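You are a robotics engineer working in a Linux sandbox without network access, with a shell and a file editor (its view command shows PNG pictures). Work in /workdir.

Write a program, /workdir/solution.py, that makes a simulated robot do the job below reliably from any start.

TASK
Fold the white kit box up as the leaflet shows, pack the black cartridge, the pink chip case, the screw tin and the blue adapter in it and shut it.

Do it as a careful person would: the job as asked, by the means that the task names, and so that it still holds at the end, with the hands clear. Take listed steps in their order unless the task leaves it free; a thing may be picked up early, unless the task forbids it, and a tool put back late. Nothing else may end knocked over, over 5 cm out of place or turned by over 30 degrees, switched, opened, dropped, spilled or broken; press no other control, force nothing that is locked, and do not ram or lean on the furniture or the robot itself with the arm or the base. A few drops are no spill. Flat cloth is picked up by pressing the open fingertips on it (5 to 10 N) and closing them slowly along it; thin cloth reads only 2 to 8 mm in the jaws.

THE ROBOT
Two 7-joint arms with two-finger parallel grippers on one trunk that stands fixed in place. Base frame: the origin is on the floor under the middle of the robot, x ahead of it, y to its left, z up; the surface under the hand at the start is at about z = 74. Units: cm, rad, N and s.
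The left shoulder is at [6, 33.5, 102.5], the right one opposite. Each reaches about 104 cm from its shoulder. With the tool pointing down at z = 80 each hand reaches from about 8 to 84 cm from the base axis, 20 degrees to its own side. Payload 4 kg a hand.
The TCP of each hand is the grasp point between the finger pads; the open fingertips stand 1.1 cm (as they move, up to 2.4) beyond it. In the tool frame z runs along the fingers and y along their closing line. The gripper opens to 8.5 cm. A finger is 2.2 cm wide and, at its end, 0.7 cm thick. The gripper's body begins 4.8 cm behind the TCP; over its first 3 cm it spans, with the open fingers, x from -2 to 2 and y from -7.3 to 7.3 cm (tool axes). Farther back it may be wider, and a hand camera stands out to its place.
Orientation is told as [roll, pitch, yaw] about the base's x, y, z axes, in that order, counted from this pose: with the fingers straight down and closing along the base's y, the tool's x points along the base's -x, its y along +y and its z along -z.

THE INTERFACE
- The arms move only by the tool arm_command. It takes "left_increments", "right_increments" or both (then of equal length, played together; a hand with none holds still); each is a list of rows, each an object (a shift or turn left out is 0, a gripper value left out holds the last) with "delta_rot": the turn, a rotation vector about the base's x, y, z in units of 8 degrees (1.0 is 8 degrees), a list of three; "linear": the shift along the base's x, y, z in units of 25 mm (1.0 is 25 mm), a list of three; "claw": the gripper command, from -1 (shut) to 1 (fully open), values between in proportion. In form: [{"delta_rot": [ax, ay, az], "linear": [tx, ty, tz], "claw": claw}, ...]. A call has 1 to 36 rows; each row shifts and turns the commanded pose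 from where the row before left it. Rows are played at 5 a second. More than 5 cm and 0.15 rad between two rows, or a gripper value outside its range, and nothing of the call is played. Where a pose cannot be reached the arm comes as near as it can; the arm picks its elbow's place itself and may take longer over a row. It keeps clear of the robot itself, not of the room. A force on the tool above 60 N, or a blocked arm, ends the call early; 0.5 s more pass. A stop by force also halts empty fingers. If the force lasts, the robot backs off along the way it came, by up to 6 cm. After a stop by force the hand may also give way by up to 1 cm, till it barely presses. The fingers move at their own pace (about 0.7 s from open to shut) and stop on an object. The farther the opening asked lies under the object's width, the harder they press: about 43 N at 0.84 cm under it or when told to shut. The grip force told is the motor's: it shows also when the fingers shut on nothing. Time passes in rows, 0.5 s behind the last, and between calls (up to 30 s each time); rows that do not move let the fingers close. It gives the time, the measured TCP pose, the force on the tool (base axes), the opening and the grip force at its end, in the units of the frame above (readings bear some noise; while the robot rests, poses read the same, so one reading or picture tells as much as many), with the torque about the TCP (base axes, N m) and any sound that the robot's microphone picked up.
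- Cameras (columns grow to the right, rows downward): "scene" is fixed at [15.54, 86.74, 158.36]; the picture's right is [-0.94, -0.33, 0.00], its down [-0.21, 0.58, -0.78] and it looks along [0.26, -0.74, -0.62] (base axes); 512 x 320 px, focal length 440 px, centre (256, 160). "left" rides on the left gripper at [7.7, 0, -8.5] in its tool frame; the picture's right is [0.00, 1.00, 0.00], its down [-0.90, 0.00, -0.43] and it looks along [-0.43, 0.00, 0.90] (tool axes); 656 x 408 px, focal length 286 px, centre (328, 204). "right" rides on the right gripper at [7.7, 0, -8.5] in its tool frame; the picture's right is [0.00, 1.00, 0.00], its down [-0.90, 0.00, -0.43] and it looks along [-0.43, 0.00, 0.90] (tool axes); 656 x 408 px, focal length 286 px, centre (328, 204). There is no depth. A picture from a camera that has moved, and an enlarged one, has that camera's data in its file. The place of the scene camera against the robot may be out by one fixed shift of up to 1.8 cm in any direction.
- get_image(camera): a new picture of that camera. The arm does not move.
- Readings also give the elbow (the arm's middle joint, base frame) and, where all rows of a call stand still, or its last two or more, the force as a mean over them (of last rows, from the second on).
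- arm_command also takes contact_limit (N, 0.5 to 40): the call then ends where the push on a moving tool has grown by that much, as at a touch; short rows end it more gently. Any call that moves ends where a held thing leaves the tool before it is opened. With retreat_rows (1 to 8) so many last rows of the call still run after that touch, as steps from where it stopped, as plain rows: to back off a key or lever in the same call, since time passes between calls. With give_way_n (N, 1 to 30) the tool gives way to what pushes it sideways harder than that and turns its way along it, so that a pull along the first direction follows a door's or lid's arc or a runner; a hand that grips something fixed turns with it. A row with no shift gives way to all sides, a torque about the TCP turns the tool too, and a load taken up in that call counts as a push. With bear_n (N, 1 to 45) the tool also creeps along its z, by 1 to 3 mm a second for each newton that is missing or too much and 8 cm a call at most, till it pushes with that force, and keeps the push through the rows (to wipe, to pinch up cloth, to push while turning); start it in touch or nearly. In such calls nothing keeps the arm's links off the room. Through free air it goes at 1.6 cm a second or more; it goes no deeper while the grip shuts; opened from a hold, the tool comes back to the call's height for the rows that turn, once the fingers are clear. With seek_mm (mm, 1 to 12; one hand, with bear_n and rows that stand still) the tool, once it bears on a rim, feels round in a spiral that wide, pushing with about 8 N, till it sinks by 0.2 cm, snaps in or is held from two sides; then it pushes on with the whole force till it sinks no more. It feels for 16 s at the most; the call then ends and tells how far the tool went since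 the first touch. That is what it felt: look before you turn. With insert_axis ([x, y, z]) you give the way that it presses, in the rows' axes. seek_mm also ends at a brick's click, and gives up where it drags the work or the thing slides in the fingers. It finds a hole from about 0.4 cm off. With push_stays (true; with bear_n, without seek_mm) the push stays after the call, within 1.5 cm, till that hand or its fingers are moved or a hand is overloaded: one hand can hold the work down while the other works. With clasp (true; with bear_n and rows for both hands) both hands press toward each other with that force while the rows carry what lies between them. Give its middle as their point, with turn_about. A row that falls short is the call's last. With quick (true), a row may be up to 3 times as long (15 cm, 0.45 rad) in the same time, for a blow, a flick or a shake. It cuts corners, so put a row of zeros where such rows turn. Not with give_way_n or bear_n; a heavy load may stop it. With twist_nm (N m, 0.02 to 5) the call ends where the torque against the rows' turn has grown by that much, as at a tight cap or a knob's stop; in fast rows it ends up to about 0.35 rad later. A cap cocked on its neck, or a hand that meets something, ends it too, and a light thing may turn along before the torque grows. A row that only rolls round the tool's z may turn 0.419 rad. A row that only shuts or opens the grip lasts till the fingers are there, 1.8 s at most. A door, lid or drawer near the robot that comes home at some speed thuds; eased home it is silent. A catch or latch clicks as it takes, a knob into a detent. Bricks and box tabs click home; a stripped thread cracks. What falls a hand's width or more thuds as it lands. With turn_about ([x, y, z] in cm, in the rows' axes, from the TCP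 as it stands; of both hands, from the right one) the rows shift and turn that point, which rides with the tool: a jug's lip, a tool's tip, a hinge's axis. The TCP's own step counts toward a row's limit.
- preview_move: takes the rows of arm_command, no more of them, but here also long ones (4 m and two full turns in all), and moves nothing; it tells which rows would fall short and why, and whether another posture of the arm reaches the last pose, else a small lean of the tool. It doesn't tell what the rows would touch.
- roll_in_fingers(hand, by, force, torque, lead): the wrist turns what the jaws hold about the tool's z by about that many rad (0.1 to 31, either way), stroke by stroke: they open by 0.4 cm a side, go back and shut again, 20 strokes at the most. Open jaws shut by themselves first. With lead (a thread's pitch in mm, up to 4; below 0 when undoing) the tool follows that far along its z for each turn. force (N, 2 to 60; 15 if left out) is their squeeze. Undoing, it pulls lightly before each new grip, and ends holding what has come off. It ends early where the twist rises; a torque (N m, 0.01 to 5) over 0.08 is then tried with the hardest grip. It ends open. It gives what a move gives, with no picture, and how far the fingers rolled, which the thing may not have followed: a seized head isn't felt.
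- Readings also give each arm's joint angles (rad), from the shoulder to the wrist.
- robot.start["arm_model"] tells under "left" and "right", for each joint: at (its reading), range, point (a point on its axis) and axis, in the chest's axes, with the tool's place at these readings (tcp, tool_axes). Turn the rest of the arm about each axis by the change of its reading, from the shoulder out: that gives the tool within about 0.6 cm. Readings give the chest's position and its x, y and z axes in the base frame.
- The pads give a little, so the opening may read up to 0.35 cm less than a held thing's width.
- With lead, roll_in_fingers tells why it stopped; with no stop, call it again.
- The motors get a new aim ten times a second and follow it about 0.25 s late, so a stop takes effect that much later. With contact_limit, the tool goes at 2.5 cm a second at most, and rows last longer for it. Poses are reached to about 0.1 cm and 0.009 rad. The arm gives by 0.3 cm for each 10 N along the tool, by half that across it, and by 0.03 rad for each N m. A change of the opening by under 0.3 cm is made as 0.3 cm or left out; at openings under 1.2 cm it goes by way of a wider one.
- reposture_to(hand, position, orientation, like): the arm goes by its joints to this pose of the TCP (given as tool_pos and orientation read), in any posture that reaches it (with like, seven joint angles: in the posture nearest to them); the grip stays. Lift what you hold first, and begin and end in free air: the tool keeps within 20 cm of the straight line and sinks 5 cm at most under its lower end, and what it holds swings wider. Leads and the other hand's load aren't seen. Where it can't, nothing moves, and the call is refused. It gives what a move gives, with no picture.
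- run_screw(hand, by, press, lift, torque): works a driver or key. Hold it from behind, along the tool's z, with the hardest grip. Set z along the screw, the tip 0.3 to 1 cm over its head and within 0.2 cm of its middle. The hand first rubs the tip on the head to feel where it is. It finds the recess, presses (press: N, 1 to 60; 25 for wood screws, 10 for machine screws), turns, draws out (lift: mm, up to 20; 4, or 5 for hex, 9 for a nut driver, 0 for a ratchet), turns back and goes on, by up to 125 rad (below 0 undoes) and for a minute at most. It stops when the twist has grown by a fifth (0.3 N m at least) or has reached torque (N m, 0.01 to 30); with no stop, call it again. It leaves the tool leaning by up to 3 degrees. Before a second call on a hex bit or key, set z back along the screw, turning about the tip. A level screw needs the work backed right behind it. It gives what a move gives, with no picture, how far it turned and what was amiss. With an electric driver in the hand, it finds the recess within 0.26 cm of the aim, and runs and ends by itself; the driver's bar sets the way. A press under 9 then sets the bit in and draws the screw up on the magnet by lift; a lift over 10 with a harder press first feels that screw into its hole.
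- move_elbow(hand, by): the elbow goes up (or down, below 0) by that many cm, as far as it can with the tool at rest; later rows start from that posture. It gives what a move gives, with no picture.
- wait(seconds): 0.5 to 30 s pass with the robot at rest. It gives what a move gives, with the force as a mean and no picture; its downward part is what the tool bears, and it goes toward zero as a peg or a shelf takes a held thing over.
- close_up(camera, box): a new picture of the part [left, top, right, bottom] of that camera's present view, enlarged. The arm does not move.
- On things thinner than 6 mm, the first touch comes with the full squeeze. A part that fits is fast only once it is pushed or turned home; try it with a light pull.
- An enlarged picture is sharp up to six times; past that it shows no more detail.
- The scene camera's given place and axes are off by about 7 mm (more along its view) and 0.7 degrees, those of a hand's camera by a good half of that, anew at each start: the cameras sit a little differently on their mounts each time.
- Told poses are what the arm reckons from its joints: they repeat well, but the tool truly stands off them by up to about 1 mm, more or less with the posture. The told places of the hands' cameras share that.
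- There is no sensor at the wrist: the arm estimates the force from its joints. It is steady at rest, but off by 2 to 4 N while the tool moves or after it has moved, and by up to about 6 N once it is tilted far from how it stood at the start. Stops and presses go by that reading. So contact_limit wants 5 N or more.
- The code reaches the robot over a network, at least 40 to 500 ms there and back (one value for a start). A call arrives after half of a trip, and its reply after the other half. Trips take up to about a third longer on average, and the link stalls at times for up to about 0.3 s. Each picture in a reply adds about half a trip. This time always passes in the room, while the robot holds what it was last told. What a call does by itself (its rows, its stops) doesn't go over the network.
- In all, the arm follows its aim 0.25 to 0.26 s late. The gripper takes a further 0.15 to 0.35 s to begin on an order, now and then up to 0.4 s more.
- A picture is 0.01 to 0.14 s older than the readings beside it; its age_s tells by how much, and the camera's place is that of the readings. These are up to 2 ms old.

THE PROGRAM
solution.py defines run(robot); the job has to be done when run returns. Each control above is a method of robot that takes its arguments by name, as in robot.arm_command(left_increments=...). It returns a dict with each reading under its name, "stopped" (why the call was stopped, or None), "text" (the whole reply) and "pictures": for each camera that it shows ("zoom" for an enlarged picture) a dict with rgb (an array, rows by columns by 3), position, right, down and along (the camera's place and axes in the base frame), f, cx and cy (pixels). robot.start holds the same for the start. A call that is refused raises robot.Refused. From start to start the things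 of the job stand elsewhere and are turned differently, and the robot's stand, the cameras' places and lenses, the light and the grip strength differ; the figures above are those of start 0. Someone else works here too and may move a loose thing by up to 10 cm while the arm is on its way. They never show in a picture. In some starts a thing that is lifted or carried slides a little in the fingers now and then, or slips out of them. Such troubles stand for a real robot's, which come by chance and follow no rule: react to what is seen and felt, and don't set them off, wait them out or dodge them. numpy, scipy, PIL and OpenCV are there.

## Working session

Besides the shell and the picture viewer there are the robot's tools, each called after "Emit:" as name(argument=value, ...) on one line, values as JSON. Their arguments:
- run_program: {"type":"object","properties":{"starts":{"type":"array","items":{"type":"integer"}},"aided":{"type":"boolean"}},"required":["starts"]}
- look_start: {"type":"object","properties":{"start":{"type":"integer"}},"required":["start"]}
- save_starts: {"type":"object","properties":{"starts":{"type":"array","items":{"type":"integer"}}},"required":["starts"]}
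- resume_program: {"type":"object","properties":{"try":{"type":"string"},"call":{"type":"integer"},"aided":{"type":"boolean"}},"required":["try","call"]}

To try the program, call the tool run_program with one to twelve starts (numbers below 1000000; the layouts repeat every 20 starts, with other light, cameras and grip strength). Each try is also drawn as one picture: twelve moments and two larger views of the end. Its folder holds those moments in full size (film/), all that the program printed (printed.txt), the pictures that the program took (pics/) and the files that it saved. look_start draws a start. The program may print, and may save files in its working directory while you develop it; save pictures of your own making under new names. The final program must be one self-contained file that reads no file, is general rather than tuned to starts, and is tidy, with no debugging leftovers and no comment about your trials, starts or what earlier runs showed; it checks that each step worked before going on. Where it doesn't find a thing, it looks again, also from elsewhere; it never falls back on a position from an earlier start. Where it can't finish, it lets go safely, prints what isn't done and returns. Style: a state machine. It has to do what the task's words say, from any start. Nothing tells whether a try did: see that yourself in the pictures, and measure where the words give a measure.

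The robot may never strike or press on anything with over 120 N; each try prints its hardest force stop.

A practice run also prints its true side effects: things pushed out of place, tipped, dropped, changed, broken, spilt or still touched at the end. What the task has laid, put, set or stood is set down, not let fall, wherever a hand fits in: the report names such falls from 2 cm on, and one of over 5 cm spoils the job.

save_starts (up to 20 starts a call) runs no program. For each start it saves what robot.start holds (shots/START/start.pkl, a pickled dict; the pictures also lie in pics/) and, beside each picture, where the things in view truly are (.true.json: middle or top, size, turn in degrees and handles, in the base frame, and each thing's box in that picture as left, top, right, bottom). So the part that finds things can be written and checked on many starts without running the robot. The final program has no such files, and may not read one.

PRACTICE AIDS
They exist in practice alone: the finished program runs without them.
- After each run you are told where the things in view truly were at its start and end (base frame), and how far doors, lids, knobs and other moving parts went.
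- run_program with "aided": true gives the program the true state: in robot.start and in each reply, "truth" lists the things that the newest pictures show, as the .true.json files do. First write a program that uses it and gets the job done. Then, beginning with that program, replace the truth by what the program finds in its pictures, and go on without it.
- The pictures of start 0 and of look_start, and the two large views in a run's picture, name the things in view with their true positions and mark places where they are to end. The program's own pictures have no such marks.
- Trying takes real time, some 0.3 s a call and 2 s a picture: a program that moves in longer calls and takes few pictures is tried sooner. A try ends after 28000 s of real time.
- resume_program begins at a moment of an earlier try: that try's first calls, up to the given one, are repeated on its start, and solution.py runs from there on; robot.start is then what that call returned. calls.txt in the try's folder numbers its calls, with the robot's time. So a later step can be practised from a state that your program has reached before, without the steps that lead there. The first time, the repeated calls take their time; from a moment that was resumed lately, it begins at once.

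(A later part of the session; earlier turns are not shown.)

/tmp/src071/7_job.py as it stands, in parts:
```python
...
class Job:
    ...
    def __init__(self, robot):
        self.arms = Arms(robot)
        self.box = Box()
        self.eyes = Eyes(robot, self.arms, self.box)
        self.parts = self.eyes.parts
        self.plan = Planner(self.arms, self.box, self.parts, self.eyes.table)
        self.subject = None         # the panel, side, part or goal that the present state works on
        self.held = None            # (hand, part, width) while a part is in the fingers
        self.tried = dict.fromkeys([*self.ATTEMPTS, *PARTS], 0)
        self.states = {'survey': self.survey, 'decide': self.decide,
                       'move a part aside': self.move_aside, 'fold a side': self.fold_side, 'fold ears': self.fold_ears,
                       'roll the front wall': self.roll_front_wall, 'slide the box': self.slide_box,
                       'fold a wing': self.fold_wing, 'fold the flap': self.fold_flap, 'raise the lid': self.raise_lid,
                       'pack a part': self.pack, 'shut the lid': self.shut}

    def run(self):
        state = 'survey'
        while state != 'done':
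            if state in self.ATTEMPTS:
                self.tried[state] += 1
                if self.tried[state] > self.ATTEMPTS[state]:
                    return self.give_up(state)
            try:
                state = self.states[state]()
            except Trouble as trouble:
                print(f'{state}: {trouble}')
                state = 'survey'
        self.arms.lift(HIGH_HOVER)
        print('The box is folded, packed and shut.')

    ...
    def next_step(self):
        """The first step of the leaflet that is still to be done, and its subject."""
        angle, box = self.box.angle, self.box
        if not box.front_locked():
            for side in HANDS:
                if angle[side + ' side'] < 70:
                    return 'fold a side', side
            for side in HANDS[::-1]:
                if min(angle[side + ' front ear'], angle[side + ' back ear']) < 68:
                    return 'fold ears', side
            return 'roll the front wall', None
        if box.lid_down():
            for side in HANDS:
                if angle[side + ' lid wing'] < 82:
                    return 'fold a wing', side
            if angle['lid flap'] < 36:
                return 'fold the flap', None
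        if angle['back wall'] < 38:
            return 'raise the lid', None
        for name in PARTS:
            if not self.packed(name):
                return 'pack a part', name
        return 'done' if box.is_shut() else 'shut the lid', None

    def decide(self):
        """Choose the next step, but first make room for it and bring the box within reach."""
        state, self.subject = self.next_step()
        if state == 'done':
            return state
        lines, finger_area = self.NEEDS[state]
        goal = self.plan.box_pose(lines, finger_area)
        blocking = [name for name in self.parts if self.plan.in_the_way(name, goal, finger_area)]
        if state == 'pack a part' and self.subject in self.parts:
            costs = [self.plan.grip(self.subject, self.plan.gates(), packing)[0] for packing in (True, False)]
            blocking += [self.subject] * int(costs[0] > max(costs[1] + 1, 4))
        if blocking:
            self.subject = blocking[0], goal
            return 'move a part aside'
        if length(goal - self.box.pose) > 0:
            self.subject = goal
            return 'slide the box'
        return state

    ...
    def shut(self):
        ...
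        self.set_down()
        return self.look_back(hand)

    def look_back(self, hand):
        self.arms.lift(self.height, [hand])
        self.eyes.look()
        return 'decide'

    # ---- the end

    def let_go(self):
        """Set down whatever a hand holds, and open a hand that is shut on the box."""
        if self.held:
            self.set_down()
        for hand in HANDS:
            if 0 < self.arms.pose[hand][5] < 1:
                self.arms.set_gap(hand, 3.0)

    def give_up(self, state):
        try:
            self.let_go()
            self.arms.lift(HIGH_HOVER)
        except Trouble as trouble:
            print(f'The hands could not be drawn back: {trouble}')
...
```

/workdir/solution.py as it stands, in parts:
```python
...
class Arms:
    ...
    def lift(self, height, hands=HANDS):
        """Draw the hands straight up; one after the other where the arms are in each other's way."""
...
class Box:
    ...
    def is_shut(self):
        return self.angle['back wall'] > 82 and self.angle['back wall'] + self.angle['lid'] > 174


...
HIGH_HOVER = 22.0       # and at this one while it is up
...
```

```bash
cd /workdir; sed -n 330,624p src/4_eyes.py
```

```text
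        """How many marks are found on the pictures' edges, and how many should be."""
        points, directions = self.marks()
        found = count = 0.0
        for view in self.views:
            shown = self.visible(view, points)
            shares = view.shares(points[shown], directions[shown])
            found += shares @ view.evidence(points[shown], directions[shown], sigma)
            count += shares.sum()
        return found, count

    def quality(self, sigma=1.5):
        found, count = self.tally(sigma)
        return found / max(count, 1)

    def fit(self, adopt, values, spread, reaches=(3, 2, 1.5, 1.2), trust=0.05):
        """Have `adopt` take over the values that put the marks on the edges; each may change by about its `spread`."""
        start, values = np.array(values, float), np.array(values, float)
        for reach in reaches:
            points, directions = self.marks()
            shown = [self.visible(view, points) for view in self.views]
            edges = [view.nearest_edges(points[chosen], directions[chosen], reach) for view, chosen in zip(self.views, shown)]

            def misses(trial):
                adopt(trial)
                moved = self.marks()[0]
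                return np.concatenate([np.sum((view.project(moved[chosen]) - found) * normals, -1)
                                       for view, chosen, (normals, found, _) in zip(self.views, shown, edges)])
            miss, step = misses(values), np.zeros(len(values))
            slopes = np.transpose([misses(values + nudge) - miss for nudge in 0.01 * np.eye(len(values))]) / 0.01
            for _ in range(4):
                weight = trust * np.concatenate([edge[2] for edge in edges]) / (1 + (2 * (miss + slopes @ step) / reach) ** 2) ** 2
                step = -np.linalg.solve((slopes.T * weight) @ slopes + np.diag(1 / np.square(spread)),
                                        slopes.T @ (weight * miss) + (values - start) / np.square(spread))
            values = values + step
            adopt(values)


class BoxMatch(Match):
    BY_CHANCE = 0.2     # the evidence from which on a mark speaks for a match
    CURLS = along_path([(0, 0), (44, 8), (44, 76), (88, 91)], 4)    # wall top and inner wall, as they spring back
    CHAINS = {('front wall', 'wall top', 'inner wall'): [(front, *curl) for front, curl in product(range(0, 91, 3), CURLS)],
              ('back wall', 'lid'): list(product(range(0, 91, 3), range(0, 95, 2)))}

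    def __init__(self, views, pose, angle):
        super().__init__(views, Box(pose, angle))

    def visible(self, view, points):
        bent = np.abs([self.box.angle[name] for name in PANELS])[MARK_PANEL] > 25
        return super().visible(view, points, bent | ~MARK_ON_CREASE)

    def score(self, sigma=1.5):
        found, count = self.tally(sigma)
        return found - self.BY_CHANCE * count

    def search_pose(self, shift=1.5, turn=6.0, count=11, sigma=3):
        """Try shifts and turns up to these sizes about the middle of what is in view."""
        points, directions = self.marks()
        shown = [np.flatnonzero(self.visible(view, points))[::3] for view in self.views]
        if sum(map(len, shown)):
            middle = np.r_[points[np.concatenate(shown), :2].mean(0), 0]
            shares = np.stack(np.meshgrid(*[np.linspace(-1, 1, count)] * 3), -1).reshape(count, -1, 1, 3)
            steps = shares * [shift, shift, turn]
            scores = [sum(view.evidence(placed(group + middle, points[chosen] - middle),
                                        placed(group * [0, 0, 1], directions[chosen]), sigma).sum(1)
                          for view, chosen in zip(self.views, shown)) for group in steps]
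            step = steps.reshape(-1, 3)[np.argmax(scores * (1 - 0.05 * length(shares[:, :, 0])))]
            self.box.pose = placed(step + middle, self.box.pose - middle) + [0, 0, step[2]]

    def search_chain(self, chain):
        """Search creases that hang on one another together: first roughly, by the marks on their own panels."""
        own = np.isin(MARK_PANEL, [list(PANELS).index(name) for name in chain])
        angles = [{**self.box.angle, **dict(zip(chain, trial))} for trial in self.CHAINS[chain]]
        points, directions = np.moveaxis([np.array(box_marks(self.box.pose, angle))[:, own] for angle in angles], 1, 0)
        rough = sum(np.sum((view.evidence(points, directions, 3) - self.BY_CHANCE) * view.shows(points), 1) for view in self.views)
        matches = [self] + [BoxMatch(self.views, self.box.pose, angles[index]) for index in np.argsort(-rough)[:40]]
        self.box = max(matches, key=lambda match: match.score(2) + 2 * (match is self)).box

    def search_creases(self, names):
        for chain in self.CHAINS:
            if set(chain) <= set(names):
                self.search_chain(chain)
        for name in names:
            angle, scores = self.box.angle, []
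            trials = np.r_[angle[name], np.arange(-30 * ('ear' in name), 112, 1.5 if name in ('back wall', 'lid') else 3.5)]
            for angle[name] in trials:
                scores.append(self.score(2) - 2 * ramp(abs(angle[name] - trials[0]), 0, 30))
            angle[name] = trials[np.argmax(scores)]

    def refine(self, creases=()):
        def adopt(values):
            self.box.pose = values[:3]
            self.box.angle.update(zip(creases, values[3:]))
        self.fit(adopt, np.r_[self.box.pose, [self.box.angle[name] for name in creases]], [0.25, 0.25, 0.8] + [3] * len(creases))

    def calibrate(self, mounts):
        """Adjust the pose together with the way the cameras sit on the hands."""
        def adopt(values):
            self.box.pose = values[:3]
            mounts['left'][:], mounts['right'][:] = values[3:].reshape(2, 6)
        self.fit(adopt, np.r_[self.box.pose, mounts['left'], mounts['right']], [1, 1, 3] + [0.3] * 12,
                 (6, 5, 4, 3, 2, 1.5, 1.2, 1), trust=0.3)


class PartMatch(Match):
    def __init__(self, views, box, name, pose, floor):
        super().__init__(views, box)
        self.name, self.pose, self.floor = name, pose, floor

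    def marks(self):
        return part_marks(self.name, self.pose, self.floor)

    def refine(self):
        def adopt(values):
            self.pose = values
        self.fit(adopt, self.pose, [0.3, 0.3, 8], (5, 3, 2, 1.5), trust=0.3)


class Table:
    """Where the table ends, and where it is covered by things that are not the job's."""

    def __init__(self):
        self.front = self.map = self.covered = None
        self.things = np.zeros((0, 3))

    def note(self, views, box, parts):
        if self.front is None:
            self.front = placed(box.pose, box.points())[:, 0].min()
        self.map = Map(views, *WORKPLACE, 0.5, 0.0, box_solids(box))
        points, layers = self.map.points, self.map.layers
        ours = area_distance(footprint(box), local(box.pose, points)) < 1
        for part in parts.values():
            ours |= length(points - part[:2]) < 5
        self.covered = (blurred(layers['wood'], 1.5) < 0.4) & (points[..., 0] > self.front) & ~ours
        inner = cv2.erode(self.covered.astype(np.uint8), np.ones((7, 7))) > 0
        standing = points[inner & (layers['busy'] > 0.4)][::2]
        self.things = np.c_[standing, np.full(len(standing), 5.0)]

    def taken(self, points):
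        cells = np.round((points[..., :2] - self.map.points[0, 0]) / self.map.cell).astype(int)
        return self.covered[tuple(np.moveaxis(np.clip(cells, 0, np.subtract(self.covered.shape, 1)), -1, 0))]


class Eyes:
    """Keeps the box and the parts where the hands' cameras show them."""

    # x, y (toward the hand's own side), azimuth and lean of the poses from which the table is surveyed
    SURVEY = ((36, 20, 180, 0), (60, 16, 180, -5), (48, 22, 90, 0), (56, 20, 0, -10))
    ASIDE = (0, 12, -6)     # how much farther to the side these poses are from one survey to the next
    LOST = 0.4          # a match of less quality is none

    def __init__(self, robot, arms, box):
        self.robot, self.arms, self.box = robot, arms, box
        self.mounts = {hand: np.zeros(6) for hand in HANDS}
        self.wood = dict.fromkeys(HANDS, WOOD)
        self.parts, self.in_sight, self.table = {}, set(), Table()
        self.surveys = 0

    def views(self, hands=HANDS):
        views = []
        for hand in hands:
            view = View(hand, self.robot.get_image(camera=hand)['pictures'][hand], self.mounts[hand], self.wood[hand])
            view.clear = view.clear_of(hand_solids(self.arms, hand, True) + hand_solids(self.arms, OTHER[hand], False))
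            views.append(view)
        return views

    def survey(self):
        """Look over the whole table; while a part is missing, once more from other places."""
        for _ in self.ASIDE:
            aside, views = self.ASIDE[self.surveys % len(self.ASIDE)], []
            self.surveys += 1
            for x, y, azimuth, lean in self.SURVEY:
                self.arms.travel({hand: (x, SIDE[hand] * (y + aside), 24, SIDE[hand] * azimuth, lean, 0) for hand in HANDS}, 24, 0)
                views += self.views()
            self.take_stock(views)
            if len(self.parts) == len(PARTS):
                break

    def take_stock(self, views):
        if self.box.pose is None:
            self.find_blank(views)
        else:
            self.find_box(views)
        self.in_sight = set()
        for name in PARTS:
            self.follow_part(views, name, everywhere=True)
        self.table.note(views, self.box, self.parts)

    def learn_wood(self, views):
        """The table's colour as each camera shows it: the warmest of the colours that cover much of the pictures."""
        for hand in HANDS:
            own = [view for view in views if view.hand == hand]
            tints = np.concatenate([view.tint[(view.clear > 0) & (view.light > -0.6)][::20] for view in own])
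            tints = tints[length(tints - WOOD) < 0.4]
            warmth = tints[:, 0] - tints[:, 1]
            self.wood[hand] = np.median(tints[warmth >= np.percentile(warmth, 60)], 0)
            for radius in (0.15, 0.12, 0.08):
                self.wood[hand] = np.median(tints[length(tints - self.wood[hand]) < radius], 0)
            for view in own:
                view.balance(self.wood[hand])

    def find_blank(self, views):
        self.learn_wood(views)
        match = BoxMatch(views, Map(views, *WORKPLACE, 0.6, CARD).find_blank()[0], self.box.angle)
        match.search_pose()
        match.calibrate(self.mounts)
        self.adopt(match)

    def find_box(self, views):
        match = BoxMatch(views, self.box.pose, self.box.angle)
        match.search_pose(13, 45, 31, sigma=5)
        match.search_pose()
        match.refine()
        match.search_creases([name for name in CREASES if not (self.box.front_locked() and name in LOCKED)])
        match.refine(CREASES)
        self.adopt(match)

    def follow_box(self, views, expected):
        """Take the best of three guesses: all is as expected, or nearly so, or the creases are nearly as they were."""
        box, creases = self.box, [name for name in CREASES if name in expected]
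        guesses = [({**box.angle, **expected}, moved) for moved in (False, True)] + [(box.angle, True)] * bool(expected)
        matches = []
        for angle, moved in guesses:
            match = BoxMatch(views, box.pose, angle)
            if moved:
                match.search_pose()
            match.refine(creases)
            match.search_creases(creases * moved)
            match.refine(creases)
            matches.append((match.score() - 3 * moved, match))
        best = max(matches, key=lambda pair: pair[0])[1]
        if expected or best.tally()[1] > 25:
            self.adopt(best)

    def adopt(self, match):
        if match.quality(3) < self.LOST:
            raise Trouble('the box is not seen where it should be')
        self.move_box(match.box.pose)
        self.box.angle = {**match.box.angle, **(LOCKED if match.box.front_locked() else {})}

    def move_box(self, pose):
        """What lies in the box moves with it."""
        for name, part in self.parts.items():
            if self.box.holds(part):
                self.parts[name] = np.r_[placed(pose, local(self.box.pose, part)), part[2] + pose[2] - self.box.pose[2]]
        self.box.pose = pose

    def find_part(self, views, name, region, least, floor=0.0):
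        """The pose of a part that matches with at `least` this merit in a region (middle, half size), or None."""
        scene = Map(views, *region, 0.2, floor + PARTS[name][0][2], box_solids(self.box))
        others = [self.parts[other][:2] for other in self.in_sight - {name}]
        best = least, None
        for pose, score in scene.find_part(name):
            if score > 0.15 and all(length(pose[:2] - other) > 3 for other in others):
                match = PartMatch(views, self.box, name, pose, floor)
                match.refine()
                best = max(best, (np.sqrt(score) * match.quality(), match.pose), key=lambda pair: pair[0])
        return best[1]

    def follow_part(self, views, name, everywhere=False):
        """Look for a part at its last place and, if it is not there, round about."""
        last, pose = self.parts.get(name), None
        least = 0.42 if name == ROUND_PART else 0.3     # other round things are easily taken for the tin
        if last is not None:
            match = PartMatch(views, self.box, name, last, CARD * self.box.holds(last))
            near = [view for view in views if view.overlooks(last) and match.visible(view, match.marks()[0]).mean() > 0.7]
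            if not near:
                return
            pose = self.find_part(near, name, (last[:2], (4, 4)), 0.75 * least, match.floor)
        if pose is None:
            pose = self.find_part(views, name, WORKPLACE if everywhere else (last[:2], (16, 16)), least)
            if pose is not None and not everywhere and self.table.taken(pose[:2] + 3 * TIN_RIM).mean() > 0.6:
                return
        if pose is not None:
            self.parts[name] = pose
            self.in_sight.add(name)
        elif everywhere and last is not None and not self.box.holds(last):
            del self.parts[name]

    def look(self, expected=None):
        """Bring the box and the parts up to date; `expected` holds the angles of creases that have been worked on."""
        views = self.views()
        self.follow_box(views, expected or {})
        self.in_sight = set()
        for name in list(self.parts):
            self.follow_part(views, name)

    def hold_picture(self, hand, name):
        """The edges round the middle of a held part's label."""
        view, = self.views([hand])
        label = self.arms.tip(hand) + [0, 0, PARTS[name][0][2] - GRIP_HEIGHT]
        return cv2.getRectSubPix(np.sqrt(view.energy[..., 2]), (101, 101), tuple(view.project(label)))

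    def has_slid(self, hand, name, before):
        likeness = cv2.matchTemplate(self.hold_picture(hand, name), before[26:-26, 26:-26], cv2.TM_CCOEFF_NORMED)
        return likeness.max() > likeness[18:-18, 18:-18].max() + 0.15
```

```bash
cd /workdir; python3 - <<'E'
p='src/7_job.py'
s=open(p).read()
s=s.replace("""                       'pack a part': self.pack, 'shut the lid': self.shut}""","""                       'pack a part': self.pack, 'shut the lid': self.shut, 'draw back': self.draw_back}""")
s=s.replace("""                state = 'survey'
        self.arms.lift(HIGH_HOVER)
        print('The box is folded, packed and shut.')
""","""                state = 'survey'
""")
s=s.replace("return 'done' if box.is_shut() else 'shut the lid', None","return 'draw back' if box.is_shut() else 'shut the lid', None")
s=s.replace("""        if state == 'done':
            return state
        lines""","""        if state not in self.NEEDS:
            return state
        lines""")
s=s.replace("""    # ---- the end

""","""    # ---- the end

    def draw_back(self):
        self.arms.lift(HIGH_HOVER)
        print('The box is folded, packed and shut.')
        return 'done'

""")
open(p,'w').write(s)
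E
./build final; python3 -m pyflakes solution.py 2>&1 | head; grep -n "truth\|open(\|VERBOSE\|pickle" solution.py; wc solution.py; cat src/dev.py | head -60
```

```text
python3.13: No module named pyflakes
 1922 12044 99003 solution.py
# ---------------- dev logging
import pickle, time
TRUTH = {}; LOG = []; DEV = {'n': 0, 'last': {}, 'verbose': VERBOSE}
AB = {'left side':'SL','right side':'SR','left front ear':'fl','right front ear':'fr','left back ear':'bl','right back ear':'br','front wall':'F','wall top':'T','inner wall':'I','back wall':'B','lid':'L','left lid wing':'wl','right lid wing':'wr','lid flap':'fp'}
def take_truth(r):
    for t in r.get('truth') or []:
        TRUTH[t['name'].replace('white kit box', '').strip() or 'box'] = t
def changes(key='last'):
    last = DEV.setdefault(key, {}); o = ''
    for n, a in AB.items():
        if n in TRUTH and abs(TRUTH[n]['now'] - last.get(n, 0)) > 1.5:
            last[n] = TRUTH[n]['now']; o += f' {a}={last[n]:.0f}'
    for n in ['box'] + list(PARTS):
        if n in TRUTH:
            t = TRUTH[n]; q = np.r_[t['centre'], t['yaw'] / 5, t.get('tilt', 0) / 5]
            if n not in last or np.abs(q - last[n]).max() > 0.35:
                last[n] = q; o += f" {n.split()[0]}({q[0]:.1f} {q[1]:.1f} {q[2]-74:.1f} y{wrap(t['yaw']+90):.0f}" + (f" t{t['tilt']}" if t.get('tilt') else '') + ')'
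    return o
def note(*a): DEV['file'].write(' '.join(map(str, a)) + '\n'); DEV['file'].flush()
class Spy:
    def __init__(s, robot):
        s.r = robot; s.Refused = robot.Refused; s.start = robot.start
        if 'left_tool_pos' not in s.start: s.start = robot.wait(seconds=0.5)
        take_truth(robot.start); s.keep('start', s.start, {})
    def keep(s, name, r, k):
        e = {a: b for a, b in r.items() if a not in ('pictures', 'arm_model')}
        e.update(wall=time.time(), call=DEV['n'], what=name, state=DEV.get('state'), pictures={c: {a: b for a, b in p.items() if a != 'rgb'} for c, p in r.get('pictures', {}).items()})
        LOG.append(e)
    def __getattr__(s, name):
        def f(**k):
            DEV['n'] += 1
            r = getattr(s.r, name)(**k); take_truth(r); s.keep(name, r, k)
            if name == 'arm_command':
                o = f"#{DEV['n']}"; job = DEV.get('job'); P = job.box.pose if job and job.box.pose is not None else np.zeros(3)
                for h in HANDS:
                    if h + '_increments' in k:
                        ax = Rotation.from_euler('xyz', r[h + '_orientation']).as_matrix() @ TOOL_DOWN
                        p = np.array(r[h + '_tool_pos']) + ax[:, 2] * tip_beyond_tcp(r[h + '_grip_width']); q = local(P, p); F = local(P * [0, 0, 1], r[h + '_force'])
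                        o += f" {h[0].upper()}[{q[0]:.1f} {q[1]:.1f} {p[2]-74:.2f}|{F[0]:.0f} {F[1]:.0f} {r[h + '_force'][2]:.0f}" + (f"|w{r[h + '_grip_width']} {r[h + '_grip_force']:.0f}N" if r[h + '_grip_width'] > .05 else '') + (f"|j7 {np.degrees(r[h + '_joint angles'][6]):.0f}" if p[2] > 84 else '') + ']'
                ex = [l for l in r['text'].split('\n') if l and not l.startswith(('clock', 'left_', 'right_', 'chest', 'left joints', 'right joints', 'stops so far', 'truth'))]
                note(o, changes(), *(['  !', str(ex)[:300]] if ex else []))
            elif (c := changes()): note(f"#{DEV['n']} {name}", c)
            return r
        return f
def spy_eyes(job):
    eyes = job.eyes
    def report(tag, t0):
        b = job.box
        if b.pose is None: return note('   ~', tag, 'no box')
        o = f"   ~{tag} #{DEV['n']} {time.process_time()-t0:.1f}s q{DEV.get('q', 0):.2f} box({b.pose[0]:.1f} {b.pose[1]:.1f} {wrap(b.pose[2]):.1f})"
        last = DEV.setdefault('est', {})
        for n, a in AB.items():
            if abs(b.angle[n] - last.get(n, 0)) > 1.5:
                last[n] = b.angle[n]; o += f' {a}={b.angle[n]:.0f}' + (f"/{TRUTH[n]['now']:.0f}" if n in TRUTH else '')
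        for n, p in job.parts.items():
            if n in eyes.in_sight:
                if n in TRUTH:
                    e = length(p[:2] - TRUTH[n]['centre'][:2]); a = 0 if n == ROUND_PART else wrap(p[2] - TRUTH[n]['yaw'] - 90, 180)
                    if e > 0.45 or abs(a) > 6: o += f" BAD {n.split()[0]} {e:.2f} {a:.0f}"
                if n not in last or length(p[:2] - last[n]) > 0.5:
```

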